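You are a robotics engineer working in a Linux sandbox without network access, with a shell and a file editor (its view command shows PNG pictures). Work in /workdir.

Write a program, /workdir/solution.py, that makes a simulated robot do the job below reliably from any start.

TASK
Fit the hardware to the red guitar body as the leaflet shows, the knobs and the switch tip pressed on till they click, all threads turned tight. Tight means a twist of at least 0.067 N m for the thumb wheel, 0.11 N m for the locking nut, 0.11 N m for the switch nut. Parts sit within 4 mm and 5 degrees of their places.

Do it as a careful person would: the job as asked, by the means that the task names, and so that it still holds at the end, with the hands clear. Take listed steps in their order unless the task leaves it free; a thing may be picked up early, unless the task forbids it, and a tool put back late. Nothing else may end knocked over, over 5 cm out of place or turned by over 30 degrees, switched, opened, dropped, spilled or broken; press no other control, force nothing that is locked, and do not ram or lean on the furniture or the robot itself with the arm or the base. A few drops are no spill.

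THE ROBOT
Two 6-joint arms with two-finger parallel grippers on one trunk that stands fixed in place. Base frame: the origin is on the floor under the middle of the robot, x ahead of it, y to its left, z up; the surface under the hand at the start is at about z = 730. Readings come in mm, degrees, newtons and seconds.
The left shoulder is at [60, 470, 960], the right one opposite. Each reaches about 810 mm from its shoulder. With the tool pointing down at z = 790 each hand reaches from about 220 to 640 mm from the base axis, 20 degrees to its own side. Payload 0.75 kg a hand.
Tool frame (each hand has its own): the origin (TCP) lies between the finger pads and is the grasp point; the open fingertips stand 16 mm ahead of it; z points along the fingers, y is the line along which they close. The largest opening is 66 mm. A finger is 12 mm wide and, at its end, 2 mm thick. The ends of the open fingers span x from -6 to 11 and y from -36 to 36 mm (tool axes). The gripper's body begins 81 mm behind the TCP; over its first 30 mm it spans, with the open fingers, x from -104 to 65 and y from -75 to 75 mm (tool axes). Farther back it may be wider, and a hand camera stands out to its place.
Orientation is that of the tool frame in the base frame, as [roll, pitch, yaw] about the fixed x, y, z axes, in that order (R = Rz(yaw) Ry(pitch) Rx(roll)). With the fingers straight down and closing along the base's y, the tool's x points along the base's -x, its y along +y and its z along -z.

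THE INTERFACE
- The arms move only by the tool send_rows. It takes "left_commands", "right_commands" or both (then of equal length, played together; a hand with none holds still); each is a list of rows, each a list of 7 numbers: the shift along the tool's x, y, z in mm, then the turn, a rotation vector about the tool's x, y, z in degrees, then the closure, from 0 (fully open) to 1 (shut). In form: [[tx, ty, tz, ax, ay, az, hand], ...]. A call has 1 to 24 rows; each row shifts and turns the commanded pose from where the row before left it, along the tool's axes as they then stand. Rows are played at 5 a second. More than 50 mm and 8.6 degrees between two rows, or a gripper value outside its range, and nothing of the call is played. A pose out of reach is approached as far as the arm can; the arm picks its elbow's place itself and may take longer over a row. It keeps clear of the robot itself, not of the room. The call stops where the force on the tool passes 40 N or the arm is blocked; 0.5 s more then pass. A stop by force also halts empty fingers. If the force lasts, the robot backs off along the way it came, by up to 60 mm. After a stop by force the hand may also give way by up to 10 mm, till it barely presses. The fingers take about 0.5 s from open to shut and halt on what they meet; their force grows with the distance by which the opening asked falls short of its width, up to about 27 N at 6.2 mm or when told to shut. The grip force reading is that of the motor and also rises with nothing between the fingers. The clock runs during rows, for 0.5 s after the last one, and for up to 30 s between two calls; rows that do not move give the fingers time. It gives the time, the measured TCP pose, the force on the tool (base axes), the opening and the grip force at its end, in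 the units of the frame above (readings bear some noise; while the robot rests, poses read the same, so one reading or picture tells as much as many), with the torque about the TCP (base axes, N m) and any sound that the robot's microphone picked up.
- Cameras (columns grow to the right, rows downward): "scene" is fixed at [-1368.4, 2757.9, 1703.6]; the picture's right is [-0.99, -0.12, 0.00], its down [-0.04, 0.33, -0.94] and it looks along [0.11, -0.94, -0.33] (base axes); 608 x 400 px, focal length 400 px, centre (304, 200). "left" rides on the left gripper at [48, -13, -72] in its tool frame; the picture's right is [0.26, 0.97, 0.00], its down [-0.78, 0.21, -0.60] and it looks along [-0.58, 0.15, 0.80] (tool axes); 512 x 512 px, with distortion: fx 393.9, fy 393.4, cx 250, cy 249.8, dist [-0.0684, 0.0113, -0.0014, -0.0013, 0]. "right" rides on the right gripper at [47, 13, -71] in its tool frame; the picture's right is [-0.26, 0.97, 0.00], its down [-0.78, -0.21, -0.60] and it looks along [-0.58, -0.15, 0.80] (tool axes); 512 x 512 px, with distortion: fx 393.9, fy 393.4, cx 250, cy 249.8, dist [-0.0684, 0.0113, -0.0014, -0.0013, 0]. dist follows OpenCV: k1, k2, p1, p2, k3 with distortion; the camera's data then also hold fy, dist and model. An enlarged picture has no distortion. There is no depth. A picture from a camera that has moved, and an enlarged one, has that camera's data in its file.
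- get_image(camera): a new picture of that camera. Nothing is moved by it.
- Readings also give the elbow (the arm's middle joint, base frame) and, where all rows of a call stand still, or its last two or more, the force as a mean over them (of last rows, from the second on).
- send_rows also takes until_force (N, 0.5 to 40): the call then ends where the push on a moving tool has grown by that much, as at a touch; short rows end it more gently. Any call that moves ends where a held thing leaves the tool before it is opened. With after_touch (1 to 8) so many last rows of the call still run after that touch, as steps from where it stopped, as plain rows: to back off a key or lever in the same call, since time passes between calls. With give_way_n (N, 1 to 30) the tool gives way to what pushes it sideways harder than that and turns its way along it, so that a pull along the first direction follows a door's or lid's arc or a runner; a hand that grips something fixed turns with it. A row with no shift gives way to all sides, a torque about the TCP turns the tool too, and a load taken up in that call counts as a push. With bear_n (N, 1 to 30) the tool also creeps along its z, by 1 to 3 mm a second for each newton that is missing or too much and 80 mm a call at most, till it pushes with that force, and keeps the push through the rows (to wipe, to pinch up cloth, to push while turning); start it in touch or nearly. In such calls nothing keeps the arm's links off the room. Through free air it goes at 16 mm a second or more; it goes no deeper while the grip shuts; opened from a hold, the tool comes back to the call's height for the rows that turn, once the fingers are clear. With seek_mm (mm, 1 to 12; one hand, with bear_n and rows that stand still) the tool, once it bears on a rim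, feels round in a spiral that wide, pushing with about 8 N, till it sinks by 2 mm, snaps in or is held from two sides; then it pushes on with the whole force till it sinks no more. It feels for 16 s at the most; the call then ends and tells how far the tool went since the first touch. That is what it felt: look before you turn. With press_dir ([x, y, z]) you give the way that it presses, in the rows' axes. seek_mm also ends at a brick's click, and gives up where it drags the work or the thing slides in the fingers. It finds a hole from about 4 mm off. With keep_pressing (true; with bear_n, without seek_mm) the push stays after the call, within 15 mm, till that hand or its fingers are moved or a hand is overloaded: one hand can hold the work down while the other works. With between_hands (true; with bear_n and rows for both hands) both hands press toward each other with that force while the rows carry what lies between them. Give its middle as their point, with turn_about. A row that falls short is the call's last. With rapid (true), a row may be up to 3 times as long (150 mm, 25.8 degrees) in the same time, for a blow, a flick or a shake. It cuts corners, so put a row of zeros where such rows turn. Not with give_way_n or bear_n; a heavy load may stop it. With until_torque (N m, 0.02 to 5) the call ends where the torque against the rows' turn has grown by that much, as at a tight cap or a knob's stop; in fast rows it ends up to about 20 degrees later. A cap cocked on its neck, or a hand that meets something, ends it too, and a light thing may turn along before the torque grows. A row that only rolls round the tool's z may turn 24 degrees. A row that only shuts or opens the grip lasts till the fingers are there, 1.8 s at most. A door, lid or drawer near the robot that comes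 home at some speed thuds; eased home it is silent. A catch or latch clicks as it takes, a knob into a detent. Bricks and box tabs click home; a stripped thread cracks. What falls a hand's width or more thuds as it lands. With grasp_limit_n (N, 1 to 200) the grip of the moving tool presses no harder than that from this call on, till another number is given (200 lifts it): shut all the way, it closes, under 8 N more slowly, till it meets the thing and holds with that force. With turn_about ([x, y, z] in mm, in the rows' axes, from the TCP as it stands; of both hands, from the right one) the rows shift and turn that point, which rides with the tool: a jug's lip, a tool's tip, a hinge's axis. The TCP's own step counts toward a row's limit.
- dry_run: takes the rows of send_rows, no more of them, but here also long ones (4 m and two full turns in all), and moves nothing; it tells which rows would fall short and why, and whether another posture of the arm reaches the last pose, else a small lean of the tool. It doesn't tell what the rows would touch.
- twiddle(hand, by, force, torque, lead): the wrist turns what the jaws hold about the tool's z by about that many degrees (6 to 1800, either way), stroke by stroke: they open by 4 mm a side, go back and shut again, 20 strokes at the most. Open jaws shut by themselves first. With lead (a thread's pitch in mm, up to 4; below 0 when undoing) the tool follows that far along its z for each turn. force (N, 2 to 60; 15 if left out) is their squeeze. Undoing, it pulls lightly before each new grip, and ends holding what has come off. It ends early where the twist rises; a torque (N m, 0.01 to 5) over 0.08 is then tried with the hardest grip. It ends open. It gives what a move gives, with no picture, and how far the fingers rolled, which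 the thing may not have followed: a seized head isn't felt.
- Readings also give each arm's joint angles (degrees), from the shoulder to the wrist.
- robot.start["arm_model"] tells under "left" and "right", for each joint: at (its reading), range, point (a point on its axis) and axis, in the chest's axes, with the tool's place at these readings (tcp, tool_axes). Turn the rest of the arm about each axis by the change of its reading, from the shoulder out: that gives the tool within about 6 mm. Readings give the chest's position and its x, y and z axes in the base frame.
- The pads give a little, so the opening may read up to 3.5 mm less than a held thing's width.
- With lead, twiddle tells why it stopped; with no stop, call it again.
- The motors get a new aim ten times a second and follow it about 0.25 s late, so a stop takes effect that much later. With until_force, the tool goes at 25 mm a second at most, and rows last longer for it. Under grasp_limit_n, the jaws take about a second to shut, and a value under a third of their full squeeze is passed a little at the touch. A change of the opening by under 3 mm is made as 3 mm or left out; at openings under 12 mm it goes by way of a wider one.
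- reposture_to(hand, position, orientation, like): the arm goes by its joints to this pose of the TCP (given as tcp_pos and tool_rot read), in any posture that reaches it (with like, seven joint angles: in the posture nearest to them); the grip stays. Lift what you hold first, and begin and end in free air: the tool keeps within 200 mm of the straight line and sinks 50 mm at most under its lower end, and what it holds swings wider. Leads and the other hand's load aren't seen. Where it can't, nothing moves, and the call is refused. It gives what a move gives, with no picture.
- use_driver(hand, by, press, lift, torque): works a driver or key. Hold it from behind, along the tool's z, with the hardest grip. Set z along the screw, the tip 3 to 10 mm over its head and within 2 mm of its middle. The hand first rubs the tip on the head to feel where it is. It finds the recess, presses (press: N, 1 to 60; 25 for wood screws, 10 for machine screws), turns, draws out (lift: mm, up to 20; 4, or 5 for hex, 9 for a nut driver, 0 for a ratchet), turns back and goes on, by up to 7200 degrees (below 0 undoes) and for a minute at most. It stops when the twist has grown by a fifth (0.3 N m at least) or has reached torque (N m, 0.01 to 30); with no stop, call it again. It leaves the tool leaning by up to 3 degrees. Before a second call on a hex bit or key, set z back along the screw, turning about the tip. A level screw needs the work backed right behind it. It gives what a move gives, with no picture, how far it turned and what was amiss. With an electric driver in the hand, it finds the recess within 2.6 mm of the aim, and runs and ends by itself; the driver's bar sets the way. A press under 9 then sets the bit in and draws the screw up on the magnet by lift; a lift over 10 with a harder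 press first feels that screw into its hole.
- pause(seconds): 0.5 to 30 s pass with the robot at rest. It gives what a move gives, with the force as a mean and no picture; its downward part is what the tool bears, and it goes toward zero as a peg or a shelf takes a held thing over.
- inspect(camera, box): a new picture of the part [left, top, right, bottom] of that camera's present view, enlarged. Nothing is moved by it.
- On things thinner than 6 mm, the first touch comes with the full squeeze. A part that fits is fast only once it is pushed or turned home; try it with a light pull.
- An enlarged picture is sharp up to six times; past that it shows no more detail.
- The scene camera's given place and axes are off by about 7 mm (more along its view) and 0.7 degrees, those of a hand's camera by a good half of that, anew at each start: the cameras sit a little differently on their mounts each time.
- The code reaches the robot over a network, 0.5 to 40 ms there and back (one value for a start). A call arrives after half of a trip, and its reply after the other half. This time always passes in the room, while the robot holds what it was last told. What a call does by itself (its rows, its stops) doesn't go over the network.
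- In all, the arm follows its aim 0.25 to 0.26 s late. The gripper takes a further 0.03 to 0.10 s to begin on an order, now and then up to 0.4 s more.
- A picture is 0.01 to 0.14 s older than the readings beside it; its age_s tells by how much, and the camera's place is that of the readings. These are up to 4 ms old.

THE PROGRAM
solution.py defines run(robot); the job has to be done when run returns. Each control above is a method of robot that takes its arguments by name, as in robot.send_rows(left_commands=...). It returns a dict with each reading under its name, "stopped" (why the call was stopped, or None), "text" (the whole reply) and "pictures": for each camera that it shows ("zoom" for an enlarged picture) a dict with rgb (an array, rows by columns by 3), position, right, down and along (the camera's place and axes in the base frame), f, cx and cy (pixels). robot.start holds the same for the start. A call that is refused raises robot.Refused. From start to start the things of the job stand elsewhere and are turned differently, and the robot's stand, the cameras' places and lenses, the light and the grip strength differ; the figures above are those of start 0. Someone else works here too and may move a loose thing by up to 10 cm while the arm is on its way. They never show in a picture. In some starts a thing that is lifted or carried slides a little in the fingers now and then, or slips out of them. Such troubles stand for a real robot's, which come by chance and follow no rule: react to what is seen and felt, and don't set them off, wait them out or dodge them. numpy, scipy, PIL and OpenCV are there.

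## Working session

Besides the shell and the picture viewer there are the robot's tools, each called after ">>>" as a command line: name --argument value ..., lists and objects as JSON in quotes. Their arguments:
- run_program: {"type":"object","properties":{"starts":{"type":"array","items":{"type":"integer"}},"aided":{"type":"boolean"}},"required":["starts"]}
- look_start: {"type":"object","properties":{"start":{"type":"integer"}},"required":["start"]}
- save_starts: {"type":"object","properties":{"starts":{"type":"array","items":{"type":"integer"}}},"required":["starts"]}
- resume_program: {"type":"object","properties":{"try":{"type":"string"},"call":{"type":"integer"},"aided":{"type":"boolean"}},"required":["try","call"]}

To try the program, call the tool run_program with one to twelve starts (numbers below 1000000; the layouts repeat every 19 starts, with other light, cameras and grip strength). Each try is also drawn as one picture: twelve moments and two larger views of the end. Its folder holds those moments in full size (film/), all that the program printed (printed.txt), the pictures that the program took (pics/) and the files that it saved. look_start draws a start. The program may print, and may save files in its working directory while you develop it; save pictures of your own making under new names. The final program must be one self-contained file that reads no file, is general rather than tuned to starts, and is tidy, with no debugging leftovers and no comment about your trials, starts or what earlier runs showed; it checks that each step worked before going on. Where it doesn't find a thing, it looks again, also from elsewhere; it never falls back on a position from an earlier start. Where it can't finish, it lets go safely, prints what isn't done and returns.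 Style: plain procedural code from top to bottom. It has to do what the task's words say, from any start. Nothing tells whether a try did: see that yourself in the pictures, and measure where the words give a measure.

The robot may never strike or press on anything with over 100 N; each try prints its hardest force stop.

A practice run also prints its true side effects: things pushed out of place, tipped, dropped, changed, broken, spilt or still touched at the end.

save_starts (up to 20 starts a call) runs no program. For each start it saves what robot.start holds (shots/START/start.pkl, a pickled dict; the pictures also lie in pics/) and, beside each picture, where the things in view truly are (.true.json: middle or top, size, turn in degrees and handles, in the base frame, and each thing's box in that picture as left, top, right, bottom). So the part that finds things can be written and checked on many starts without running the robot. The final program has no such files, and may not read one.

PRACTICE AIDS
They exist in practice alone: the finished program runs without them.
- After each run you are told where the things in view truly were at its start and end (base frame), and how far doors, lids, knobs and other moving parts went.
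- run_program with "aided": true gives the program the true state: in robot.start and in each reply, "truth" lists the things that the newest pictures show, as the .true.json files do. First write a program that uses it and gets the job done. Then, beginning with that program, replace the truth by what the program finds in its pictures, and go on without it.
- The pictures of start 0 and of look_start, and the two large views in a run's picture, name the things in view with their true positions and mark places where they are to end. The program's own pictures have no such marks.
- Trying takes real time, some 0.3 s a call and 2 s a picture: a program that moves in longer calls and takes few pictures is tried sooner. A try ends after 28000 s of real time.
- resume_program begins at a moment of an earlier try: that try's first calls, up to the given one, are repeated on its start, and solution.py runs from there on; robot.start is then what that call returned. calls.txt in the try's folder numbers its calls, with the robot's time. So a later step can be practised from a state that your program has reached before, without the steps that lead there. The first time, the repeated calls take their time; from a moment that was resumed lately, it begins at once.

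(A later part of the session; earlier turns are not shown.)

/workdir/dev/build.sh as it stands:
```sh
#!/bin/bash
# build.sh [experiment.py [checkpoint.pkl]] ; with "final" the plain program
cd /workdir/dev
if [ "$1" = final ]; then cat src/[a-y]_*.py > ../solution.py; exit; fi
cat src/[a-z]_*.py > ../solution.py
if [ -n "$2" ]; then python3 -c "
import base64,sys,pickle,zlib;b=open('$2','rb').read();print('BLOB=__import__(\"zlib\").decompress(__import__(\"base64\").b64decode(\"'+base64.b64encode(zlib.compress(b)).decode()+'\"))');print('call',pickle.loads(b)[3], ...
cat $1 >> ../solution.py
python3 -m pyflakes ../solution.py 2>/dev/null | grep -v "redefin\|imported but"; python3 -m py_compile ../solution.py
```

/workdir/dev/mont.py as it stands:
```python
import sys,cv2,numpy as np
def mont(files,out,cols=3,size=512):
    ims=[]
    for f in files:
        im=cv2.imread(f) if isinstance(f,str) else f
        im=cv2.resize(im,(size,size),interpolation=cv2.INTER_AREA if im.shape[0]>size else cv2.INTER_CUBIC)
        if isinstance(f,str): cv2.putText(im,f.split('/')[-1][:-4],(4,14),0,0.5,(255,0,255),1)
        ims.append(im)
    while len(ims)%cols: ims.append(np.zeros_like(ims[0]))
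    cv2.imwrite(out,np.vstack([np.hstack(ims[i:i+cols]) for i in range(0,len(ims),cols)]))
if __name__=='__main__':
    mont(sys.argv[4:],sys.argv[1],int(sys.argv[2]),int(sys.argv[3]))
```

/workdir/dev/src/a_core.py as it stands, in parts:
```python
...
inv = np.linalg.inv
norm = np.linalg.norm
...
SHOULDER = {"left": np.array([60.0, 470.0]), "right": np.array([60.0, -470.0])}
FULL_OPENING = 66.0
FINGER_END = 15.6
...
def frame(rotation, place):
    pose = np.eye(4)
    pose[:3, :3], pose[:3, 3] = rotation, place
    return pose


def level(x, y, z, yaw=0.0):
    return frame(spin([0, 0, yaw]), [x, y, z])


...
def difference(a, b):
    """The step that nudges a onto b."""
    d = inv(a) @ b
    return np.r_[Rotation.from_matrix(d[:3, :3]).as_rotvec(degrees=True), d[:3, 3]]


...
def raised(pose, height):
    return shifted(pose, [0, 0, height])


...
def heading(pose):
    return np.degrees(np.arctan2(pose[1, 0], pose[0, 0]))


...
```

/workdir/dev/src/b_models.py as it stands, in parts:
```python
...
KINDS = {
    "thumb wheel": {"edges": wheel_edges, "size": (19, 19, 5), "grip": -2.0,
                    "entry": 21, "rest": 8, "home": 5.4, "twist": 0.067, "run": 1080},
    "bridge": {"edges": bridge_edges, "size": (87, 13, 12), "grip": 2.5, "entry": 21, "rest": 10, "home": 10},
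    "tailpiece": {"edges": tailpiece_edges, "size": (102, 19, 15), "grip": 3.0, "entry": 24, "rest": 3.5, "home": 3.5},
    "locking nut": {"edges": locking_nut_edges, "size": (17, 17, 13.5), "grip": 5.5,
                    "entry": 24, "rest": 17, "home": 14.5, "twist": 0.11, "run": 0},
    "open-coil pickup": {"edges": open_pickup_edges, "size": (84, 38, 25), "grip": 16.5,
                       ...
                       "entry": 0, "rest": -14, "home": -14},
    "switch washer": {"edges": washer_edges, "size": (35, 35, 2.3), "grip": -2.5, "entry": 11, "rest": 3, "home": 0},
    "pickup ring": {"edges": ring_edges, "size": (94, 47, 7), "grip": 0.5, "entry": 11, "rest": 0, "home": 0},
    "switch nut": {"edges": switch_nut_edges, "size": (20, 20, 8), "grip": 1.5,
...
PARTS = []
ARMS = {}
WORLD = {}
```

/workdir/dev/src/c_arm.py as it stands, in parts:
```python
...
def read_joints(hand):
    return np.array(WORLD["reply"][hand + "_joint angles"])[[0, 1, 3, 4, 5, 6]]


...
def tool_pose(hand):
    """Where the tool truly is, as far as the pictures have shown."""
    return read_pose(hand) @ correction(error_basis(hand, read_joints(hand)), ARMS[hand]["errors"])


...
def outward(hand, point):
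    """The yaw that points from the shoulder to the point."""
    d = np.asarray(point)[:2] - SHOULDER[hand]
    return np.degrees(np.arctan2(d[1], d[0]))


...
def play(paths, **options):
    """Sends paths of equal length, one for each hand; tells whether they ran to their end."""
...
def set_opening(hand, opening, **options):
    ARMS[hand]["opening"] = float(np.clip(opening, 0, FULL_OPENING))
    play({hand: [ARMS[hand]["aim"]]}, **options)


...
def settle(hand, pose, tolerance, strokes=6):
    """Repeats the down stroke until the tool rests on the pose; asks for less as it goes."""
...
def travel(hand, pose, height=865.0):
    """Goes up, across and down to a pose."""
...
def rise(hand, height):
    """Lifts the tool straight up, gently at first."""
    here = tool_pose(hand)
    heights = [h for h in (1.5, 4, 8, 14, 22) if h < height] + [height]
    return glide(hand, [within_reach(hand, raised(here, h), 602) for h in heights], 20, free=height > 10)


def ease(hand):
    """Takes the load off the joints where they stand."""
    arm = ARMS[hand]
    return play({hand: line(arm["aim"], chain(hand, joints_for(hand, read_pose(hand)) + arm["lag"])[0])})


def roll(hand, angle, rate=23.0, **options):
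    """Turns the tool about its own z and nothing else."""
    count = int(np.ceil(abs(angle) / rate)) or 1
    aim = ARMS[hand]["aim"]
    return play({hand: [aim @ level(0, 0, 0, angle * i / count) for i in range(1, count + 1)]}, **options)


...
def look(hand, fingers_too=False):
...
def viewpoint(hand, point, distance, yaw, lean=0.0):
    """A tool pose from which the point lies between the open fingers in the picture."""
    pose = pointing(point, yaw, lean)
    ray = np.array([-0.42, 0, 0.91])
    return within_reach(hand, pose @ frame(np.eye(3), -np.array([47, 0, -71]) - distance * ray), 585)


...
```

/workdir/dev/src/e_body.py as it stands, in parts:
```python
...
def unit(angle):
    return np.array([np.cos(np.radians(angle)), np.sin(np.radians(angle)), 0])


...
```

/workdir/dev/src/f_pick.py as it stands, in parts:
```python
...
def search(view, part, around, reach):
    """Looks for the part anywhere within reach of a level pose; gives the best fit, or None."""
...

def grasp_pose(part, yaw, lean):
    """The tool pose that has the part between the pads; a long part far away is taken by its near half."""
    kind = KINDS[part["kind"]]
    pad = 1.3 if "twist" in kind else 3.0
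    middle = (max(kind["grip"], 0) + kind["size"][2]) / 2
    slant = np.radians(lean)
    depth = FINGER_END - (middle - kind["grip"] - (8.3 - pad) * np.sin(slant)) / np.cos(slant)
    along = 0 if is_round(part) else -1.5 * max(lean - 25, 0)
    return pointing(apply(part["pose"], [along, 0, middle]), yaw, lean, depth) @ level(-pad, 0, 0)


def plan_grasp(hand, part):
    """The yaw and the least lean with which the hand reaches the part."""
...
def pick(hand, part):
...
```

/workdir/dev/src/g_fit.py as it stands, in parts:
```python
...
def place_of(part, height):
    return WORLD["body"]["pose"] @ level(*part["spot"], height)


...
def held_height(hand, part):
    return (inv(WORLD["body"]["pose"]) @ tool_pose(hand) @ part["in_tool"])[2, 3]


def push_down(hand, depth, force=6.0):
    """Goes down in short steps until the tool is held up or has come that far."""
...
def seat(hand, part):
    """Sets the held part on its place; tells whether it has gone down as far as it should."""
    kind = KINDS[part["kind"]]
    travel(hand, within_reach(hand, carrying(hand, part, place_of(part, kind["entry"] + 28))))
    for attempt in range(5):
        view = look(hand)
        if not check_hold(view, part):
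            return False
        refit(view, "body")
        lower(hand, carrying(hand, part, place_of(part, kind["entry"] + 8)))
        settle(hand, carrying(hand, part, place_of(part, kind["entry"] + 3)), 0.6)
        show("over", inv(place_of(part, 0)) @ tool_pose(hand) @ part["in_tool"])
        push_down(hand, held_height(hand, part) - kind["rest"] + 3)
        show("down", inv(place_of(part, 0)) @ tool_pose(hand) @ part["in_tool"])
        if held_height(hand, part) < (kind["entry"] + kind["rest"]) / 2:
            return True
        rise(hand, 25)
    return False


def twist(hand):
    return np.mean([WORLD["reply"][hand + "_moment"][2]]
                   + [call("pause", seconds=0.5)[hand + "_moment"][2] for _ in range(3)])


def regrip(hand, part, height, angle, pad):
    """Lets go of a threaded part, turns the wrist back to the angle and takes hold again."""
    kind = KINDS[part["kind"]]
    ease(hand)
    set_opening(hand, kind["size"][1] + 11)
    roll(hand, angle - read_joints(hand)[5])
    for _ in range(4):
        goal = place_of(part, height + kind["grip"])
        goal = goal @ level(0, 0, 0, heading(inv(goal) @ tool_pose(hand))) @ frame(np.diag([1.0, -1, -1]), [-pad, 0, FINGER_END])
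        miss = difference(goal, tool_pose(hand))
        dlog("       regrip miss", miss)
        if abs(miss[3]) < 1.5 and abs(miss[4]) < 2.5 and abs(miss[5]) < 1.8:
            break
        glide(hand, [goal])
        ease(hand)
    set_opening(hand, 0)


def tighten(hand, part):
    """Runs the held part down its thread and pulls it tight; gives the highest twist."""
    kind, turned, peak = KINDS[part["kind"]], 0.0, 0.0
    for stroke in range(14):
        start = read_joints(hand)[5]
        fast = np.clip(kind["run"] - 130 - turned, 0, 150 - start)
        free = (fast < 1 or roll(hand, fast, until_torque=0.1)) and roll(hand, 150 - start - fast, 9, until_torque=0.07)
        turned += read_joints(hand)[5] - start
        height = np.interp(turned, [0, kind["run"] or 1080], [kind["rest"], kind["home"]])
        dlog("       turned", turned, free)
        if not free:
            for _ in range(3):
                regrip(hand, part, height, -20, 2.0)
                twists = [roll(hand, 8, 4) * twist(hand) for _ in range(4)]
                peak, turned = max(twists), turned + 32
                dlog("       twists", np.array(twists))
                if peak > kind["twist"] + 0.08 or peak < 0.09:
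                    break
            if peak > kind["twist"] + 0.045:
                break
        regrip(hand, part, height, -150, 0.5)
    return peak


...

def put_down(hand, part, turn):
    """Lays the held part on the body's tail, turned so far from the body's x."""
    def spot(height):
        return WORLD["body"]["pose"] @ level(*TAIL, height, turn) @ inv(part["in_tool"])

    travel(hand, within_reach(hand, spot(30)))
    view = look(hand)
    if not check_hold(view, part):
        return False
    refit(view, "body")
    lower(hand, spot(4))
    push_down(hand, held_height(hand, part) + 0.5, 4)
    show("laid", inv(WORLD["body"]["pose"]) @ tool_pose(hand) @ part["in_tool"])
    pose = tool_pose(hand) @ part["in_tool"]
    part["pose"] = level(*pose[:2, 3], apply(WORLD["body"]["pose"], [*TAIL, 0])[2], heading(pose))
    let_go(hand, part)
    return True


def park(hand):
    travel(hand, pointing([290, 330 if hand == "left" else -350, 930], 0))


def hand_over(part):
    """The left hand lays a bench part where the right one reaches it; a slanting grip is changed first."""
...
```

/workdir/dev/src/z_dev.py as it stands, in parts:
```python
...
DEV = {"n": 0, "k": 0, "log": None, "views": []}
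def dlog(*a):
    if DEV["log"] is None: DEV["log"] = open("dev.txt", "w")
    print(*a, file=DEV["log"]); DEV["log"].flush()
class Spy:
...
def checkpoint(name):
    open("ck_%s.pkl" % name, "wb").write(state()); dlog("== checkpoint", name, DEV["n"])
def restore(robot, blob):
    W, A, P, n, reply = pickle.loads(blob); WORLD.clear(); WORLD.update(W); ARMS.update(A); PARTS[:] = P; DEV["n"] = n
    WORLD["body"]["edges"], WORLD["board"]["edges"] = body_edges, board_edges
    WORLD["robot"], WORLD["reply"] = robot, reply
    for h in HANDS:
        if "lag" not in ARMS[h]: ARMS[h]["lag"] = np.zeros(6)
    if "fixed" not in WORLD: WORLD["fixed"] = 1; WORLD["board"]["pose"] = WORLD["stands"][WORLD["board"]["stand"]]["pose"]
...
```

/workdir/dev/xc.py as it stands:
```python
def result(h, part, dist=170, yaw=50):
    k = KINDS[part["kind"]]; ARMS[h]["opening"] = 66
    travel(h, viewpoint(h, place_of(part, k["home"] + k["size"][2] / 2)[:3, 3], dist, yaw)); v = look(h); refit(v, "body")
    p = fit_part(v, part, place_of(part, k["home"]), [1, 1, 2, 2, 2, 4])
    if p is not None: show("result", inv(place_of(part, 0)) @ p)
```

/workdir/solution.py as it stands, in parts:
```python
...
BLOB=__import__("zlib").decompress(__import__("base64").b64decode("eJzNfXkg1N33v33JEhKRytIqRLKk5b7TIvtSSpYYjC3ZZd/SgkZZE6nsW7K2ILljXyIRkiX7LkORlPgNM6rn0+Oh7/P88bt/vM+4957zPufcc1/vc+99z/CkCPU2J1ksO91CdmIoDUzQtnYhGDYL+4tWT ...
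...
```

```bash
cd /workdir/dev && grep -v "^#" ../runs/036_start6/dev.txt | cut -c1-250 | grep -v "^    f"
```

```text
       before [ 1.18 -0.93 21.26] [ -0.1    0.39 -57.3 ]
       after [ 1.01 -0.22 21.45] [ -0.29   0.45 -57.3 ]
       over [-0.34 -0.39 26.34] [ 0.37  0.17 57.3 ]
       down [ 0.15  0.09 20.13] [ 0.37  0.17 57.3 ]
YAW (-26.0, 806.0)
[{'name': 'open-coil pickup', 'centre': [498.0, 245.0, 742.0], 'size': [38.0, 84.0, 25.0], 'yaw': -79.0, 'tilt': 0, 'foot_top_z': [730.0, 755.0]}, {'name': 'covered pickup', 'centre': [496.0, 328.0, 742.0], 'size': [38.0, 84.0, 25.0], 'yaw': -98.0, '
YAW 147.0 (-167.0, 806.0)
       regrip miss [ 0.18 -1.09  0.    0.37  1.52  3.03]
       regrip miss [-0.07 -0.32 -0.   -1.68 -0.18  2.47]
       regrip miss [-0.16 -0.23 -0.    0.24 -1.18 -2.79]
       regrip miss [-0.17 -0.22 -0.   -1.47  0.21  4.69]
YAW regrip (-166.0, 806.0)
YAW 445.7 (-103.0, 805.0)
       regrip miss [ 0.35 -0.16  0.    1.82 -0.55 -5.23]
       regrip miss [-0.05 -0.19 -0.    0.01  0.18 -0.77]
YAW regrip (-103.0, 805.0)
YAW 744.5999999999999 (-43.0, 804.0)
       regrip miss [ 0.15 -0.28  0.    1.42  1.21 -2.24]
       regrip miss [ 0.15 -0.36  0.   -0.02  1.79  1.15]
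YAW regrip (-42.0, 804.0)
YAW 1044.3999999999999 (19.0, 803.0)
       regrip miss [ 0.15 -0.27  0.    0.79  1.09 -1.91]
       regrip miss [ 0.13  0.01 -0.    1.01 -1.09 -3.31]
       regrip miss [-0.06 -0.09 -0.    0.37 -0.41 -2.89]
       regrip miss [-0.14 -0.5  -0.   -0.92 -0.34  1.39]
YAW regrip (20.0, 803.0)
YAW 1343.1999999999998 (84.0, 803.0)
       regrip miss [-0.25 -0.51 -0.    0.41  2.18  0.9 ]
YAW regrip (86.0, 803.0)
YAW 1642.2999999999997 (148.0, 802.0)
       regrip miss [ 0.04 -0.19  0.    1.59  1.02 -0.78]
       regrip miss [-0.05 -0.38 -0.   -1.03 -0.25  3.99]
       regrip miss [-0.06 -0.08 -0.    0.19 -0.47  2.19]
       regrip miss [-0.16 -0.28 -0.   -1.17  0.37  5.18]
YAW regrip (149.0, 802.0)
YAW 1941.2999999999997 (-151.0, 801.0)
       regrip miss [-0.16 -0.4  -0.   -0.55  1.99  2.35]
       regrip miss [-0.06 -0.29 -0.   -1.25 -0.39  0.82]
YAW regrip (-148.0, 801.0)
YAW 2099.3999999999996 (53.0, 801.0)
       regrip miss [ 0.23  0.14 -0.    1.62  0.35 -0.43]
       regrip miss [-0.05 -0.28 -0.   -0.33  1.19  1.79]
YAW regrip (53.0, 801.0)
== checkpoint near 512
STEP 2103.3999999999996 0.07 0.023 (50.0, 801.0) 16.1 26.1 1.0361577126610373
STEP 2107.3999999999996 0.02 -0.005 (46.0, 801.0) 16.1 26.1 1.3316863104213525
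STEP 2111.3999999999996 0.06 0.040 (42.0, 801.0) 16.1 25.6 1.2338903289705163
STEP 2115.3999999999996 0.02 0.020 (38.0, 801.0) 16.1 26.1 1.3261730123730233
STEP 2119.3999999999996 0.02 0.045 (34.0, 801.0) 16.1 26.3 1.2248657251873076
STEP 2123.3999999999996 0.04 0.013 (31.0, 801.0) 16.1 25.8 1.2274179910490712
STEP 2127.3999999999996 0.08 0.037 (27.0, 800.0) 16.1 25.8 1.1303596388571784
STEP 2131.3999999999996 0.06 0.040 (23.0, 800.0) 16.1 26.1 1.3295143051790663
STEP 2135.3999999999996 -0.01 0.017 (19.0, 800.0) 16.1 26.1 1.2301520504099601
STEP 2139.3999999999996 0.04 0.045 (15.0, 800.0) 16.1 25.9 1.234270156975617
STEP 2143.3999999999996 0.06 0.045 (11.0, 800.0) 16.1 26.4 1.140333121800488
STEP 2147.3999999999996 0.06 0.045 (8.0, 800.0) 16.1 25.6 1.64454450257842
STEP 2151.3999999999996 -0.01 0.055 (4.0, 800.0) 16.1 26.2 1.4508273051032765
STEP 2155.3999999999996 0.04 0.060 (0.0, 800.0) 16.1 26.0 1.4564378001900664
STEP 2159.3999999999996 0.03 0.048 (-4.0, 800.0) 16.1 25.9 1.4626246105240925
STEP 2163.3999999999996 0.07 0.042 (-8.0, 800.0) 16.1 25.5 1.2690605079314157
STEP 2167.3999999999996 0.06 0.052 (-12.0, 800.0) 16.1 26.0 1.3752001435395957
STEP 2171.3999999999996 0.06 0.058 (-16.0, 800.0) 16.1 26.2 1.3816272612194416
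STEP 2175.3999999999996 0.08 0.062 (-20.0, 800.0) 16.0 25.9 1.2883941627491573
STEP 2179.3999999999996 0.08 0.015 (-24.0, 800.0) 16.0 26.4 1.2933741760730304
STEP 2183.3999999999996 0.07 0.048 (-26.0, 800.0) 16.0 26.6 1.5973533220063176
STEP 2187.3999999999996 0.09 0.053 (-28.0, 800.0) 15.9 26.0 1.5015547936268911
STEP 2191.3999999999996 0.09 0.038 (-29.0, 800.0) 15.9 26.0 1.6018906892895828
STEP 2195.3999999999996 0.1 0.055 (-30.0, 800.0) 15.9 25.8 1.7087628964516628
STEP 2199.3999999999996 0.17 0.075 (-33.0, 800.0) 15.9 26.0 1.6085089605891292
STEP 2203.3999999999996 0.15 0.075 (-35.0, 800.0) 15.9 26.0 1.7114716310475457
STEP 2207.3999999999996 0.19 0.095 (-36.0, 800.0) 16.0 25.8 1.5050471898628666
STEP 2211.3999999999996 0.16 0.090 (-37.0, 800.0) 16.0 25.9 1.5074866686631105
STEP 2215.3999999999996 0.13 0.083 (-37.0, 800.0) 16.1 26.0 1.504864138944764
STEP 2219.3999999999996 0.13 0.087 (-38.0, 800.0) 16.1 26.2 1.3019350272655994
STEP 2223.3999999999996 0.09 0.073 (-38.0, 800.0) 16.1 25.7 1.6032970103188038
STEP 2227.3999999999996 0.13 0.062 (-38.0, 800.0) 16.1 26.0 1.1989997014465714
STEP 2231.3999999999996 0.1 0.065 (-38.0, 800.0) 16.0 25.3 1.4001554290432658
STEP 2235.3999999999996 0.1 0.060 (-39.0, 800.0) 15.9 26.6 1.3018613037501228
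STEP 2239.3999999999996 0.1 0.100 (-39.0, 800.0) 15.9 25.6 1.4974274836425605
STEP 2243.3999999999996 0.14 0.075 (-39.0, 800.0) 15.9 26.3 1.2928719448154629
```

```bash
cd /workdir/dev && sed -n '/over \[/,/YAW 1044/p' ../runs/036_start6/dev.txt | cut -c1-130 | grep -v "^\["
```

```text
       over [-0.34 -0.39 26.34] [ 0.37  0.17 57.3 ]
#422 642s   r [377.8, 18.3, 824.8] F[0.6, 1.2, 3.0] Mz0.0 o16.1/26.4  
#423 644s   r [378.0, 18.4, 822.3] F[-0.3, 0.6, 3.0] Mz0.0 o16.1/26.0  
#424 644s   r [378.1, 18.5, 820.8] F[0.9, 1.7, 6.5] Mz0.0 o16.1/26.3  
#425 645s   r [378.1, 18.5, 820.7] F[2.3, 3.1, 10.3] Mz-0.03 o16.1/26.2  
       down [ 0.15  0.09 20.13] [ 0.37  0.17 57.3 ]
YAW (-26.0, 806.0)
#427 647s   r [377.2, 16.2, 818.8] F[-2.9, -4.1, 9.5] Mz0.02 o15.9/26.2  
YAW 147.0 (-167.0, 806.0)
#429 648s   r [377.1, 16.1, 818.8] F[-1.9, -3.6, -2.0] Mz0.02 o15.9/26.1  
#430 649s   r [377.1, 16.1, 818.9] F[-1.3, -2.3, -0.5] Mz0.03 o27.9/0.0  
#431 652s   r [377.2, 15.6, 817.0] F[6.3, 9.4, -1.0] Mz0.0 o27.9/0.0  
       regrip miss [ 0.18 -1.09  0.    0.37  1.52  3.03]
#432 653s   r [374.7, 16.2, 816.7] F[9.4, 14.3, -2.7] Mz0.02 o27.9/0.1  
#433 654s   r [374.6, 16.1, 817.6] F[2.2, 2.9, -0.6] Mz0.01 o27.9/0.0  
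       regrip miss [-0.07 -0.32 -0.   -1.68 -0.18  2.47]
#434 655s   r [375.6, 17.7, 822.9] F[-8.7, -13.7, -0.4] Mz-0.01 o27.9/0.0  
#435 656s   r [375.7, 17.9, 822.9] F[-3.3, -6.4, -1.7] Mz-0.01 o27.9/0.0  
       regrip miss [-0.16 -0.23 -0.    0.24 -1.18 -2.79]
#436 657s   r [375.1, 16.1, 815.8] F[9.8, 16.1, -1.2] Mz-0.01 o27.9/0.2  
#437 658s   r [375.0, 15.9, 815.4] F[1.7, 4.5, -1.4] Mz-0.03 o27.9/0.0  
       regrip miss [-0.17 -0.22 -0.   -1.47  0.21  4.69]
#438 659s   r [376.5, 17.0, 820.4] F[-0.8, -2.7, 1.4] Mz-0.02 o27.9/0.0  
#439 660s   r [377.3, 18.1, 822.6] F[5.2, 7.8, 0.6] Mz0.0 o27.9/0.2  
#440 661s   r [377.1, 17.6, 822.6] F[1.3, 2.8, 0.3] Mz0.0 o16.0/26.2  
YAW regrip (-166.0, 806.0)
#442 665s   r [377.0, 17.5, 821.8] F[4.9, 9.3, 0.4] Mz0.0 o16.0/25.6  
YAW 445.7 (-103.0, 805.0)
#444 665s   r [377.0, 17.5, 821.9] F[1.6, 2.3, -1.6] Mz-0.02 o16.0/26.1  
#445 666s   r [377.1, 17.6, 822.0] F[0.3, 0.6, -2.1] Mz-0.01 o27.9/0.0  
#446 670s   r [377.3, 18.1, 824.6] F[0.0, 0.2, -0.6] Mz0.06 o27.9/0.1  
       regrip miss [ 0.35 -0.16  0.    1.82 -0.55 -5.23]
#447 671s   r [376.3, 16.8, 820.7] F[10.1, 14.6, -2.2] Mz-0.04 o27.9/0.1  
#448 671s   r [376.2, 16.6, 820.2] F[3.3, 5.8, -0.7] Mz-0.01 o27.9/0.0  
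       regrip miss [-0.05 -0.19 -0.    0.01  0.18 -0.77]
#449 672s   r [376.0, 16.8, 820.3] F[1.6, 3.6, 0.3] Mz0.0 o16.1/26.3  
YAW regrip (-103.0, 805.0)
#451 676s   r [377.4, 15.7, 820.1] F[3.4, 3.6, -0.3] Mz0.02 o16.1/25.7  
YAW 744.5999999999999 (-43.0, 804.0)
#453 676s   r [377.3, 15.7, 820.1] F[4.0, 4.4, -0.2] Mz-0.02 o16.1/25.9  
#454 677s   r [377.5, 15.9, 820.2] F[2.6, 3.7, -0.4] Mz-0.01 o28.1/0.1  
#455 681s   r [377.9, 16.4, 821.0] F[4.3, 7.3, -1.0] Mz0.04 o28.1/0.1  
       regrip miss [ 0.15 -0.28  0.    1.42  1.21 -2.24]
#456 682s   r [377.1, 15.3, 817.7] F[10.4, 15.7, -2.0] Mz-0.01 o28.1/0.0  
#457 683s   r [377.0, 15.2, 817.6] F[3.5, 5.7, -0.7] Mz-0.02 o28.1/0.1  
       regrip miss [ 0.15 -0.36  0.   -0.02  1.79  1.15]
#458 684s   r [376.3, 16.1, 817.4] F[3.8, 6.9, 0.7] Mz0.02 o15.9/26.3  
YAW regrip (-42.0, 804.0)
#460 687s   r [377.1, 15.9, 817.6] F[-5.9, -8.8, -2.2] Mz0.04 o15.9/26.2  
YAW 1044.3999999999999 (19.0, 803.0)
```

```bash
cd /workdir/dev && python3 - <<'E'
p='src/g_fit.py'; s=open(p).read()
a=s.index("    for _ in range(4):\n        goal = place_of"); b=s.index("def tighten")
s=s[:a]+'''    goal = place_of(part, height + kind["grip"])
    goal = goal @ level(0, 0, 0, heading(inv(goal) @ tool_pose(hand))) @ frame(np.diag([1.0, -1, -1]), [-pad, 0, FINGER_END])
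    miss = difference(goal, tool_pose(hand))
    dlog("       regrip miss", miss)
    if abs(miss[3]) > 1.8 or abs(miss[4]) > 2.5 or abs(miss[5]) > 1.8:
        settle(hand, goal, 1.1)
        ease(hand)
        dlog("       settled    ", difference(goal, tool_pose(hand)))
    set_opening(hand, 0)


'''+s[b:]
s=s.replace("frame(np.diag([1.0, -1, -1]), [-pad, 0, FINGER_END])","frame(np.diag([1.0, -1, -1]), [-pad, 0, FINGER_END])")
open(p,'w').write(s)
p='src/b_models.py'; s=open(p).read()
s=s.replace('''"grip": 5.5,
                    "entry": 24, "rest": 17, "home": 14.5, "twist": 0.11, "run": 0}''','''"grip": 6.0,
                    "entry": 24, "rest": 20.5, "home": 15, "twist": 0.11, "run": 2160}''')
open(p,'w').write(s)
E
cat > x15.py <<'E'
def true_yaw(name, near):
    WORLD["robot"].get_image(camera="right")
    ts = DEV["truth"]; ts = ts["things"] if isinstance(ts, dict) else ts
    c = [t for t in ts if t["name"] == name and norm(np.array(t["centre"][:2]) - near[:2]) < 20]
    return (c[0]["yaw"], c[0]["centre"][2]) if c else None
def run(robot):
    restore(Spy(robot), BLOB)
    h = "right"; part = PARTS[4]; at = place_of(part, 0)[:3, 3]
    regrip(h, part, 15, -150, 2)
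    roll(h, 8, 4)
    for T in (0.03, 0.03, 0.03, 0.04, 0.05, 0.06, 0.07, 0.08, 0.10, 0.12):
        s = read_joints(h)[5]; ok = roll(h, 40, 2.5, until_torque=T)
        dlog("UT", T, ok, "%.1f" % (read_joints(h)[5] - s), true_yaw("locking nut", at), WORLD["reply"][h + "_moment"][2], WORLD["reply"]["stopped"])
        if read_joints(h)[5] > 110: regrip(h, part, 15, -150, 2)
    for rate in (3, 6, 12, 23, 23):
        for k in range(2):
            regrip(h, part, 15, -30, 2)
            roll(h, 46, rate); r = WORLD["reply"]
            dlog("RATE", rate, true_yaw("locking nut", at), r[h + "_moment"][2], r[h + "_opening"], (inv(tool_pose(h)) @ place_of(part, 20))[:3, 3])
E
./build.sh x15.py ../runs/036_start6/ck_near.pkl
```

```text
call 512
```

>>> resume_program --try "036_start6" --call 512 --aided true

```text
start 6: the program ran to its end; ended at 870 s after 111 calls; force stops 0; side effects: gb body is still touched; gb lock0 is still touched; picture: runs/037_start6/film.png
truly, at the start (base frame, mm): open-coil pickup middle [498.0, 245.0, 742.0], turned -79.0 degrees; pickup ring middle [635.0, -379.0, 749.0], turned -84.0 degrees; covered pickup middle [496.0, 328.0, 742.0], turned -98.0 degrees; pickup ring middle [645.0, -479.0, 749.0], turned -84.0 degrees; guitar bridge middle [676.0, 243.0, 736.0], turned -70.0 degrees; tailpiece middle [690.0, 343.0, 737.0], turned -123.0 degrees; switch washer middle [544.0, -369.0, 748.0], turned -84.0 degrees; thumb wheel middle [483.0, -361.0, 749.0], turned -84.0 degrees; locking nut middle [494.0, -472.0, 746.0], turned -84.0 degrees; thumb wheel middle [488.0, -416.0, 749.0], turned -84.0 degrees; locking nut middle [500.0, -528.0, 746.0], turned -84.0 degrees; volume knob middle [423.0, -367.0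, 747.0], turned -84.0 degrees; volume knob middle [434.0, -478.0, 747.0], turned -84.0 degrees; tone knob middle [429.0, -422.0, 747.0], turned -84.0 degrees; tone knob middle [440.0, -534.0, 747.0], turned -84.0 degrees; switch nut middle [551.0, -438.0, 751.0], turned -84.0 degrees
truly, at the end (base frame, mm): open-coil pickup middle [498.0, 245.0, 742.0], turned -79.0 degrees; covered pickup middle [496.0, 328.0, 742.0], turned -98.0 degrees; guitar bridge middle [341.0, -34.0, 794.0], turned -82.0 degrees; tailpiece middle [334.0, 11.0, 789.0], turned -83.0 degrees; thumb wheel middle [377.0, -29.0, 786.0], turned -46.0 degrees; locking nut middle [375.0, 17.0, 800.0], turned -41.0 degrees; guitar body middle [345.0, -70.0, 769.0], turned -82.0 degrees; valve middle [453.0, 475.0, 779.0], turned -90.0 degrees; valve holder middle [453.0, 475.0, 739.0], turned -90.0 degrees; scrap tray middle [583.0, 460.0, 746.0], turned -90.0 degrees; valve cage middle [486.0, 690.0, 855.0], turned -90.0 degrees; leaflet middle [827.0, -30.0, 863.0], turned -90.0 degrees
```

```bash
cd /workdir/dev && grep -v "^#" ../runs/037_start6/dev.txt | cut -c1-200 | grep -v "^    f"
```

```text
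       regrip miss [-0.05 -0.28 -0.    0.24  1.09  1.  ]
UT 0.03 True 40.2 (7.0, 800.0) 0.03 None
UT 0.03 True 39.3 (-27.0, 800.0) 0.1 None
UT 0.03 False 19.3 (-35.0, 800.0) -0.11 stopped in row 9 (right hand): the torque grew by the amount asked; the commanded pose is now the measured one
UT 0.04 False 1.3 (-35.0, 800.0) -0.13 stopped in row 3 (right hand): the torque grew by the amount asked; the commanded pose is now the measured one
UT 0.05 False 1.2 (-35.0, 800.0) -0.13 stopped in row 3 (right hand): the torque grew by the amount asked; the commanded pose is now the measured one
UT 0.06 False 0.9 (-36.0, 800.0) -0.05 stopped in row 3 (right hand): the torque grew by the amount asked; the commanded pose is now the measured one
UT 0.07 False 0.8 (-36.0, 800.0) -0.12 stopped in row 3 (right hand): the torque grew by the amount asked; the commanded pose is now the measured one
UT 0.08 False 1.3 (-36.0, 800.0) -0.1 stopped in row 3 (right hand): the torque grew by the amount asked; the commanded pose is now the measured one
UT 0.1 False 1.7 (-36.0, 800.0) -0.13 stopped in row 3 (right hand): the torque grew by the amount asked; the commanded pose is now the measured one
UT 0.12 False 28.5 (-37.0, 800.0) -0.08 stopped in row 13 (right hand): the torque grew by the amount asked; the commanded pose is now the measured one
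       regrip miss [ 0.31 -0.05  0.    1.87 -1.05 -0.99]
       settled     [-0.39  0.1  -0.24  0.05 -0.23  0.25]
RATE 3 (-38.0, 800.0) 0.09 16.1 [ 2.59  1.   16.41]
       regrip miss [-0.1   0.12  0.    1.06 -3.06 -1.29]
       settled     [-0.41  0.31  0.01  0.86 -0.1   1.37]
RATE 3 (-39.0, 800.0) 0.06 16.1 [ 1.22  0.71 15.1 ]
       regrip miss [-0.19  0.21  0.    1.78 -1.91  2.  ]
       settled     [ 0.01  0.03  0.1   0.46 -1.16 -0.52]
RATE 6 (-39.0, 800.0) 0.06 16.0 [ 3.07  0.95 17.37]
       regrip miss [ 0.11 -0.06  0.    0.46 -2.87 -0.89]
       settled     [0.07 0.36 0.1  0.88 0.22 1.22]
RATE 6 (-40.0, 800.0) 0.07 16.1 [ 0.37  0.84 15.34]
       regrip miss [ 0.18  0.55 -0.    2.29 -1.19  1.07]
       settled     [-0.2   0.13  0.12  1.16 -0.21  1.17]
RATE 12 (-40.0, 800.0) 0.08 16.1 [ 1.57  0.84 15.31]
       regrip miss [-0.09  0.03  0.    1.27 -2.03  1.19]
RATE 12 (-40.0, 800.0) 0.07 16.2 [ 1.4   0.85 15.31]
       regrip miss [-0.08  0.03  0.    1.27 -2.04  0.89]
RATE 23 (-41.0, 800.0) 0.12 16.2 [ 1.01  0.8  14.81]
       regrip miss [-0.1   0.24  0.    2.07 -1.92  1.71]
       settled     [-0.4   0.13  0.01  1.25 -0.2   1.94]
RATE 23 (-41.0, 800.0) 0.09 16.2 [ 0.47  0.9  14.65]
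       regrip miss [-0.3   0.21  0.    2.25 -1.12  0.77]
       settled     [-0.2   0.13  0.02  0.36  1.2   2.04]
RATE 23 (-41.0, 800.0) 0.1 16.2 [ 0.44  0.64 14.51]
       regrip miss [-0.3   0.41  0.    2.37 -0.39  2.19]
       settled     [-0.29  0.11 -0.02  0.35 -0.94 -0.33]
RATE 23 (-41.0, 800.0) 0.07 16.1 [ 2.06  0.55 17.6 ]
```

```bash
cd /workdir/dev && python3 - <<'E'
p='src/g_fit.py'; s=open(p).read()
a=s.index("def twist(hand)"); b=s.index("def regrip")
s=s[:a]+s[b:]
a=s.index("def tighten"); b=s.index("def put_down")
s=s[:a]+'''def run_down(hand, part):
    """Turns the held part down its thread; tells whether it has come to the stop."""
    kind, turned = KINDS[part["kind"]], 0.0
    while turned < (kind["run"] or 2000) + 900:
        start = read_joints(hand)[5]
        fast = np.clip(kind["run"] - 100 - turned, 0, 150 - start)
        free = (fast < 1 or roll(hand, fast, until_torque=0.1)) and roll(hand, 150 - start - fast, 9, until_torque=0.04)
        turned += max(read_joints(hand)[5] - start, 30)
        dlog("       turned", turned, free)
        if not free and turned > kind["run"] - 100:
            return True
        regrip(hand, part, np.interp(turned, [0, kind["run"] or 1080], [kind["rest"], kind["home"]]), -150, 1.0)
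    return False


def pull_tight(hand, part):
    """Turns on until the twist asked for is felt, then a little more, so that it stays."""
    kind = KINDS[part["kind"]]
    for _ in range(6):
        regrip(hand, part, kind["home"], -25, 2.5)
        felt = not roll(hand, 50, 3, until_torque=kind["twist"])
        dlog("       felt", felt, read_joints(hand)[5])
        if felt:
            break
    for _ in range(kind["strokes"]):
        regrip(hand, part, kind["home"], -25, 2.5)
        roll(hand, 40, 5)
        dlog("       Mz", WORLD["reply"][hand + "_moment"][2], WORLD["reply"][hand + "_opening"], WORLD["reply"][hand + "_finger_force"])
    return felt


def let_go(hand, part):
    kind = KINDS[part["kind"]]
    ease(hand)
    set_opening(hand, kind["size"][1] + kind.get("room", 12), grasp_limit_n=200)
    ARMS[hand]["holds"] = None
    rise(hand, 45)


'''+s[b:]
s=s.replace('''        dlog("       settled    ", difference(goal, tool_pose(hand)))
    set_opening(hand, 0)''','''        dlog("       settled    ", difference(goal, tool_pose(hand)))
    set_opening(hand, 0, grasp_limit_n=kind["squeeze"])''')
s=s.replace('''        push_down(hand, held_height(hand, part) - kind["rest"] + 3)''','''        push_down(hand, held_height(hand, part) - kind["rest"] + kind.get("beyond", 3))''')
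open(p,'w').write(s)
p='src/b_models.py'; s=open(p).read()
s=s.replace('"twist": 0.067, "run": 1080}','"twist": 0.067, "run": 1080, "squeeze": 22, "strokes": 1}')
s=s.replace('"twist": 0.11, "run": 2160}','"twist": 0.11, "run": 2160, "squeeze": 200, "strokes": 4}')
s=s.replace('"twist": 0.11, "run": 0}','"twist": 0.11, "run": 0, "squeeze": 26, "strokes": 2}')
s=s.replace('"grip": -2.5, "entry": 11, "rest": 3, "home": 0}','"grip": -2.0, "entry": 11, "rest": 3, "home": 0, "beyond": 0}')
s=s.replace('"grip": 0.5, "entry": 11, "rest": 0, "home": 0}','"grip": 1.5, "entry": 11, "rest": 0, "home": 0, "room": 4, "beyond": 0.5}')
open(p,'w').write(s)
E
cat > x16b.py <<'E'
import traceback
def run(robot):
    restore(Spy(robot), BLOB)
    h = "right"
    for i in (6, 7, 8, 9, 10, 11, 12, 16):
        part = PARTS[i]; k = KINDS[part["kind"]]
        dlog("=====", i, part["kind"])
        if part["slot"] is None:
            park(h); assert hand_over(part)
        if not pick(h, part):
            dlog("NO PICK"); checkpoint("nopick%d" % i)
            if ARMS[h]["holds"]: return
            rise(h, 40); continue
        ok = seat(h, part); checkpoint("seated%d" % i)
        if not ok: return
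        if "twist" in k:
            dlog(run_down(h, part), pull_tight(h, part))
        if i >= 12:
            for j in range(6):
                play({h: [raised(ARMS[h]["aim"], -2)]}); dlog("   PRESS", held_height(h, part), WORLD["reply"][h + "_wrist_force"])
                if WORLD["reply"][h + "_wrist_force"][2] > 22: break
        let_go(h, part); part["fitted"] = True
        result(h, part)
        checkpoint("p%d" % i)
E
cat xc.py x16b.py > x16.py; ./build.sh x16.py ../runs/033_start6/ck_p3.pkl
```

```text
call 401
```

>>> resume_program --try "033_start6" --call 401 --aided true

```text
start 6: the program crashed; ended at 613 s after 3 calls; force stops 0; side effects: none; picture: runs/038_start6/film.png
truly, at the start (base frame, mm): open-coil pickup middle [498.0, 245.0, 742.0], turned -79.0 degrees; pickup ring middle [635.0, -379.0, 749.0], turned -84.0 degrees; covered pickup middle [496.0, 328.0, 742.0], turned -98.0 degrees; pickup ring middle [645.0, -479.0, 749.0], turned -84.0 degrees; guitar bridge middle [676.0, 243.0, 736.0], turned -70.0 degrees; tailpiece middle [690.0, 343.0, 737.0], turned -123.0 degrees; switch washer middle [544.0, -369.0, 748.0], turned -84.0 degrees; thumb wheel middle [483.0, -361.0, 749.0], turned -84.0 degrees; locking nut middle [494.0, -472.0, 746.0], turned -84.0 degrees; thumb wheel middle [488.0, -416.0, 749.0], turned -84.0 degrees; locking nut middle [500.0, -528.0, 746.0], turned -84.0 degrees; volume knob middle [423.0, -367.0, 747.0], turned -84.0 degrees; volume knob middle [434.0, -478.0, 747.0], turned -84.0 degrees; tone knob middle [429.0, -422.0, 747.0], turned -84.0 degrees; tone knob middle [440.0, -534.0, 747.0], turned -84.0 degrees; switch nut middle [551.0, -438.0, 751.0], turned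 -84.0 degrees
truly, at the end (base frame, mm): open-coil pickup middle [431.0, 255.0, 742.0], turned -78.0 degrees; pickup ring middle [635.0, -379.0, 749.0], turned -84.0 degrees; covered pickup middle [496.0, 328.0, 742.0], turned -98.0 degrees; pickup ring middle [645.0, -479.0, 749.0], turned -84.0 degrees; switch washer middle [544.0, -368.0, 748.0], turned -84.0 degrees; locking nut middle [494.0, -472.0, 746.0], turned -84.0 degrees; volume knob middle [423.0, -367.0, 747.0], turned -84.0 degrees; tone knob middle [429.0, -422.0, 747.0], turned -84.0 degrees; switch nut middle [551.0, -438.0, 751.0], turned -84.0 degrees; switch tip middle [557.0, -503.0, 749.0], turned -84.0 degrees; valve middle [453.0, 475.0, 779.0], turned -90.0 degrees; scrap tray middle [583.0, 460.0, 746.0], turned -90.0 degrees; valve holder middle [453.0, 475.0, 739.0], turned -90.0 degrees; guitar body middle [345.0, -69.0, 769.0], turned -82.0 degrees; parts board middle [551.0, -438.0, 740.0], turned -84.0 degrees; leaflet middle [827.0, -30.0, 863.0], turned -90.0 degrees
Traceback (most recent call last):
  File "solution.py", line 1232, in run
    park(h); assert hand_over(part)
                    ~~~~~~~~~^^^^^^
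AssertionError
```

```bash
cd /workdir/dev && python3 - <<'E'
p='src/f_pick.py'; s=open(p).read()
a=s.index("def grasp_pose")
s=s[:a]+'''def find_part(hand, part):
    """Looks for a part round the place where it was last known to be, from one side after another."""
    ARMS[hand]["opening"] = FULL_OPENING
    around = level(*part["pose"][:3, 3])
    for swing, aside in ((0, 0), (40, 60), (-40, -60)):
        yaw = outward(hand, around[:3, 3])
        point = around[:3, 3] + aside * unit(yaw + 90)
        lean = np.interp(norm(point[:2] - SHOULDER[hand]), [500, 700], [0, 25])
        travel(hand, viewpoint(hand, point, 300, yaw + swing, lean))
        pose = search(look(hand), part, around, 140)
        if pose is not None:
            part["pose"] = pose
            return True
    return False


'''+s[a:]
open(p,'w').write(s)
p='src/g_fit.py'; s=open(p).read()
s=s.replace('''    for _ in range(3):
        slanting = plan_grasp("left", part)[1] > 15
        if not pick("left", part) or not put_down("left", part, -60 if slanting else 45):
            return False
        if not slanting:
''','''    for _ in range(5):
        slanting = plan_grasp("left", part)[1] > 15
        if not pick("left", part) or not put_down("left", part, -60 if slanting else 45):
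            if not find_part("left", part):
                return False
        elif not slanting:
''')
open(p,'w').write(s)
E
./build.sh x16.py ../runs/033_start6/ck_p3.pkl
```

```text
call 401
```

>>> resume_program --try "033_start6" --call 401 --aided true

```text
start 6: the program ran to its end; ended at 981 s after 249 calls; force stops 0; side effects: gb switch nut is still touched; picture: runs/039_start6/film.png
truly, at the start (base frame, mm): open-coil pickup middle [498.0, 245.0, 742.0], turned -79.0 degrees; pickup ring middle [635.0, -379.0, 749.0], turned -84.0 degrees; covered pickup middle [496.0, 328.0, 742.0], turned -98.0 degrees; pickup ring middle [645.0, -479.0, 749.0], turned -84.0 degrees; guitar bridge middle [676.0, 243.0, 736.0], turned -70.0 degrees; tailpiece middle [690.0, 343.0, 737.0], turned -123.0 degrees; switch washer middle [544.0, -369.0, 748.0], turned -84.0 degrees; thumb wheel middle [483.0, -361.0, 749.0], turned -84.0 degrees; locking nut middle [494.0, -472.0, 746.0], turned -84.0 degrees; thumb wheel middle [488.0, -416.0, 749.0], turned -84.0 degrees; locking nut middle [500.0, -528.0, 746.0], turned -84.0 degrees; volume knob middle [423.0, -367.0, 747.0], turned -84.0 degrees; volume knob middle [434.0, -478.0, 747.0], turned -84.0 degrees; tone knob middle [429.0, -422.0, 747.0], turned -84.0 degrees; tone knob middle [440.0, -534.0, 747.0], turned -84.0 degrees; switch nut middle [551.0, -438.0, 751.0], turned -84.0 degrees
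truly, at the end (base frame, mm): open-coil pickup middle [348.0, -78.0, 777.0], turned -82.0 degrees; pickup ring middle [347.0, -78.0, 782.0], turned -82.0 degrees; covered pickup middle [360.0, -168.0, 777.0], turned -82.0 degrees; pickup ring middle [360.0, -169.0, 782.0], turned -82.0 degrees; guitar bridge middle [341.0, -33.0, 794.0], turned -82.0 degrees; tailpiece middle [335.0, 12.0, 789.0], turned -82.0 degrees; switch washer middle [275.0, -155.0, 778.0], turned -41.0 degrees; thumb wheel middle [378.0, -28.0, 786.0], turned -45.0 degrees; switch nut middle [274.0, -155.0, 814.0], turned -25.0 degrees; guitar body middle [345.0, -69.0, 769.0], turned -82.0 degrees; valve middle [453.0, 475.0, 779.0], turned -90.0 degrees; valve holder middle [453.0, 475.0, 739.0], turned -90.0 degrees; scrap tray middle [583.0, 460.0, 746.0], turned -90.0 degrees; parts board middle [551.0, -438.0, 740.0], turned -84.0 degrees; valve cage middle [486.0, 690.0, 855.0], turned -90.0 degrees
```

```bash
cd /workdir/dev && sed -n '/===== 8/,$p' ../runs/039_start6/dev.txt | grep -v "^#" | cut -c1-150; ls ../runs/039_start6/f*.jpg | tail -22 | xargs -n1 basename | tr '\n' ' '
```

```text
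===== 8 switch washer
    f0510_34 washer 56 1.00 [-0.01 -0.01 -0.    0.2  -0.14  0.1 ] [ 547.64 -367.65  746.91] 5.8
    f0512_35 washer 56 1.00 [-0.06  0.01 -0.   -0.27 -0.07 -0.19] [ 547.38 -367.75  746.72] 5.8
    f0516_36 washer 56 1.00 [-0.06 -0.05  0.    0.23  0.24  0.26] [ 547.59 -367.49  746.98] 5.8
       before [ 1.79  0.28 13.21] [  0.29   0.22 -57.3 ]
    f0520_37 washer 45 0.76 [-0.12 -0.45 -0.   -0.54  0.01  0.18] [ 546.21 -367.52  780.49] 6.1
       after [ 2.33  0.08 13.03] [  0.72   0.39 -57.29]
    f0522_38 washer 45 0.84 [-0.17  0.06  0.    0.01 -0.05 -0.03] [ 280.07 -161.29  819.43] 48.9
    f0522_39 body 14 1.00 [ 0.05 -0.04 -0.03  0.16  0.73 -0.22] [345.57 -30.6  777.94] 7.7
       over [ 0.04 -0.52 14.4 ] [ 0.24  0.04 57.3 ]
       down [-0.53 -0.34  3.1 ] [ 0.19 -0.06 57.3 ]
== checkpoint seated8 531
    f0536_40 body 22 1.00 [ 0.03 -0.02 -0.14  0.67  0.48 -0.62] [346.11 -30.77 777.56] 7.6
    f0536_41 washer 56 0.86 [-0.25  0.6   0.    0.1   0.37 -1.43] [ 279.33 -152.02  775.61] 7.8
       result [ 0.1   0.37 -1.43] [ 0.6   0.25 57.3 ]
== checkpoint p8 536
===== 9 pickup ring
    f0538_42 ring 130 1.00 [-0.09 -0.04  0.   -1.87  0.67  0.21] [ 639.14 -378.69  745.89] 5.8
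    f0540_43 ring 136 0.83 [-0.03 -0.03  0.05 -0.14 -0.04 -0.13] [ 639.   -378.75  745.77] 5.8
    f0542_44 ring 135 0.83 [-0.06 -0.07  0.04 -0.26  0.   -0.08] [ 638.75 -378.77  745.69] 5.9
       before [ 2.88 -0.24 17.84] [ -4.95   0.27 -57.09]
    f0546_45 ring 122 0.71 [-0.22 -0.29 -0.04  0.47  0.06  0.32] [ 638.08 -378.07  777.9 ] 6.1
       after [ 2.39  0.06 17.57] [ -4.66   0.49 -57.11]
    f0548_46 ring 122 0.81 [-0.22  0.   -0.01  0.02 -0.02  0.09] [349.94 -86.01 822.25] 8.1
    f0548_47 body 0 0.00 [-0.  0. -0.  0. -0.  0.] [345.5  -31.34 778.16] 7.8
       over [-0.43  0.02 13.37] [ 0.16  0.07 57.3 ]
       down [ 0.25 -0.42 -0.25] [ 0.13  0.11 57.3 ]
== checkpoint seated9 559
    f0564_48 body 21 0.95 [-0.04  0.07 -0.01  0.28 -0.31 -0.13] [345.82 -31.61 778.03] 7.8
    f0564_49 ring 148 0.72 [ 0.36 -0.5   0.19  0.35 -0.99 -1.42] [351.95 -75.87 776.83] 7.9
       result [ 0.35 -0.99 -1.42] [-0.5  -0.36 57.3 ]
== checkpoint p9 564
===== 10 pickup ring
    f0566_50 ring 121 0.98 [-0.18 -0.07 -0.01 -0.43  0.42  0.61] [ 648.66 -478.49  746.39] 5.8
    f0568_51 ring 135 0.84 [-0.02 -0.01  0.01  0.04 -0.11 -0.32] [ 648.71 -478.59  746.07] 5.8
    f0573_52 ring 136 0.80 [-0.06 -0.05  0.05  0.01  0.21 -0.01] [ 648.7  -478.38  746.06] 5.8
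       before [ 2.63 -0.14 16.99] [ -5.91   0.34 -56.99]
    f0577_53 ring 123 0.67 [-0.08  0.08  0.01 -0.99  0.05 -0.76] [ 648.13 -477.46  776.82] 5.9
       after [ 3.69  0.05 17.64] [ -5.99   0.42 -56.98]
    f0579_54 ring 121 0.76 [-0.21  0.18 -0.12 -0.07  0.09  0.24] [ 359.34 -180.59  824.03] 8.2
    f0579_55 body 0 0.00 [-0.  0. -0.  0. -0.  0.] [345.5  -31.34 778.16] 7.8
       over [-0.23 -0.09 13.28] [ 0.12 -0.01 57.3 ]
       down [-0.4  -0.34 -0.4 ] [ 0.07 -0.06 57.3 ]
== checkpoint seated10 588
    f0593_56 body 15 1.00 [ 0.02  0.06 -0.08  0.86  0.11 -0.41] [346.35 -31.11 777.77] 7.7
    f0593_57 ring 148 0.72 [ 0.56 -0.55 -0.15  0.11 -0.45 -1.45] [ 364.06 -166.53  776.96] 7.6
       result [ 0.11 -0.45 -1.45] [-0.55 -0.56 57.29]
== checkpoint p10 593
===== 11 switch nut
    f0595_58 switch_nut 50 1.00 [-0.03 -0.03 -0.   -0.06 -0.33  0.38] [ 554.44 -437.51  747.25] 5.8
    f0597_59 switch_nut 50 1.00 [-0.03 -0.06 -0.    0.    0.06  0.57] [ 554.43 -437.44  747.83] 5.8
    f0600_60 switch_nut 50 1.00 [-0.03 -0.05 -0.   -0.43  0.09  0.33] [ 554.   -437.4   748.16] 5.8
       before [ 1.1  -0.2  17.02] [ -0.06  -0.04 -57.3 ]
    f0604_61 switch_nut 40 0.68 [ 0.01  0.2   0.    0.24  0.06 -0.13] [ 552.95 -436.66  780.73] 6.0
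       after [ 0.86  0.07 17.15] [ -0.26  -0.05 -57.3 ]
    f0606_62 switch_nut 39 1.00 [ 0.01 -0.56  0.   -0.17  0.08  0.48] [ 279.18 -163.41  820.04] 57.6
    f0606_63 body 13 1.00 [ 0.01 -0.03 -0.03  0.06  0.59 -0.51] [345.49 -30.75 777.66] 7.7
       over [ 0.03  0.31 13.81] [ 0.27  0.15 57.3 ]
       down [-0.62  0.13  8.41] [ 0.25  0.17 57.3 ]
    f0616_64 switch_nut 40 0.93 [-0.   -0.21 -0.    0.02  0.04  0.14] [ 277.22 -153.38  810.49] 57.3
    f0616_65 body 9 1.00 [ 0.06 -0.07 -0.08  0.34  0.74 -0.14] [345.74 -30.57 778.03] 7.7
       over [-0.83 -0.16 13.39] [ 0.12 -0.29 57.3 ]
       down [-0.59  0.14  8.78] [ 0.1  -0.27 57.3 ]
    f0626_66 switch_nut 40 0.95 [ 0.04  0.54  0.    0.24 -0.04 -0.28] [ 277.33 -152.81  810.06] 57.3
    f0626_67 body 9 1.00 [ 0.05 -0.02 -0.07  0.03  0.63 -0.43] [345.45 -30.71 777.73] 7.7
       over [-0.61  0.05 14.03] [ 0.21 -0.19 57.3 ]
       down [-0.58  0.    8.83] [ 0.11 -0.24 57.3 ]
    f0636_68 switch_nut 41 0.95 [ 0.05  0.61  0.    0.03  0.01 -0.27] [ 277.53 -152.35  810.82] 57.6
    f0636_69 body 10 1.00 [ 0.04 -0.06 -0.03  0.31  0.79 -0.15] [345.7  -30.52 778.02] 7.7
       over [-0.33  0.58 13.96] [-0.14 -0.1  57.3 ]
       down [-0.31  0.22  8.65] [-0.15 -0.07 57.3 ]
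    f0644_70 switch_nut 40 0.93 [ 0.03  0.83  0.   -0.09 -0.03 -0.34] [ 277.75 -152.67  810.16] 57.4
    f0644_71 body 12 1.00 [ 0.04 -0.08 -0.1   0.35  0.58 -0.28] [345.78 -30.71 777.89] 7.7
       over [ 0.28  0.29 14.53] [ 0.05  0.17 57.3 ]
       down [-0.65  0.18  8.94] [-0.03  0.12 57.3 ]
== checkpoint seated11 650
f0566_50.jpg f0568_51.jpg f0573_52.jpg f0577_53.jpg f0579_54.jpg f0579_55.jpg f0593_56.jpg f0593_57.jpg f0595_58.jpg f0597_59.jpg f0600_60.jpg f0604_61.jpg f0606_62.jpg f0606_63.jpg f0616_64.jpg f0616_65.jpg f0626_66.jpg f0626_67.jpg f0636_68.jpg f0636_69.jpg f0644_70.jpg f0644_71.jpg 
```

```bash
cd /workdir/dev && R=../runs/039_start6; python3 mont.py ../pics/m1.png 4 400 $R/f0520_37.jpg $R/f0522_39.jpg $R/f0536_41.jpg $R/f0542_44.jpg $R/f0546_45.jpg $R/f0548_47.jpg $R/f0564_49.jpg $R/f0579_55.jpg $R/f0593_57.jpg $R/f0604_61.jpg $R/f0606_63.jpg $R/f0644_71.jpg
```

```text
(no output)
```

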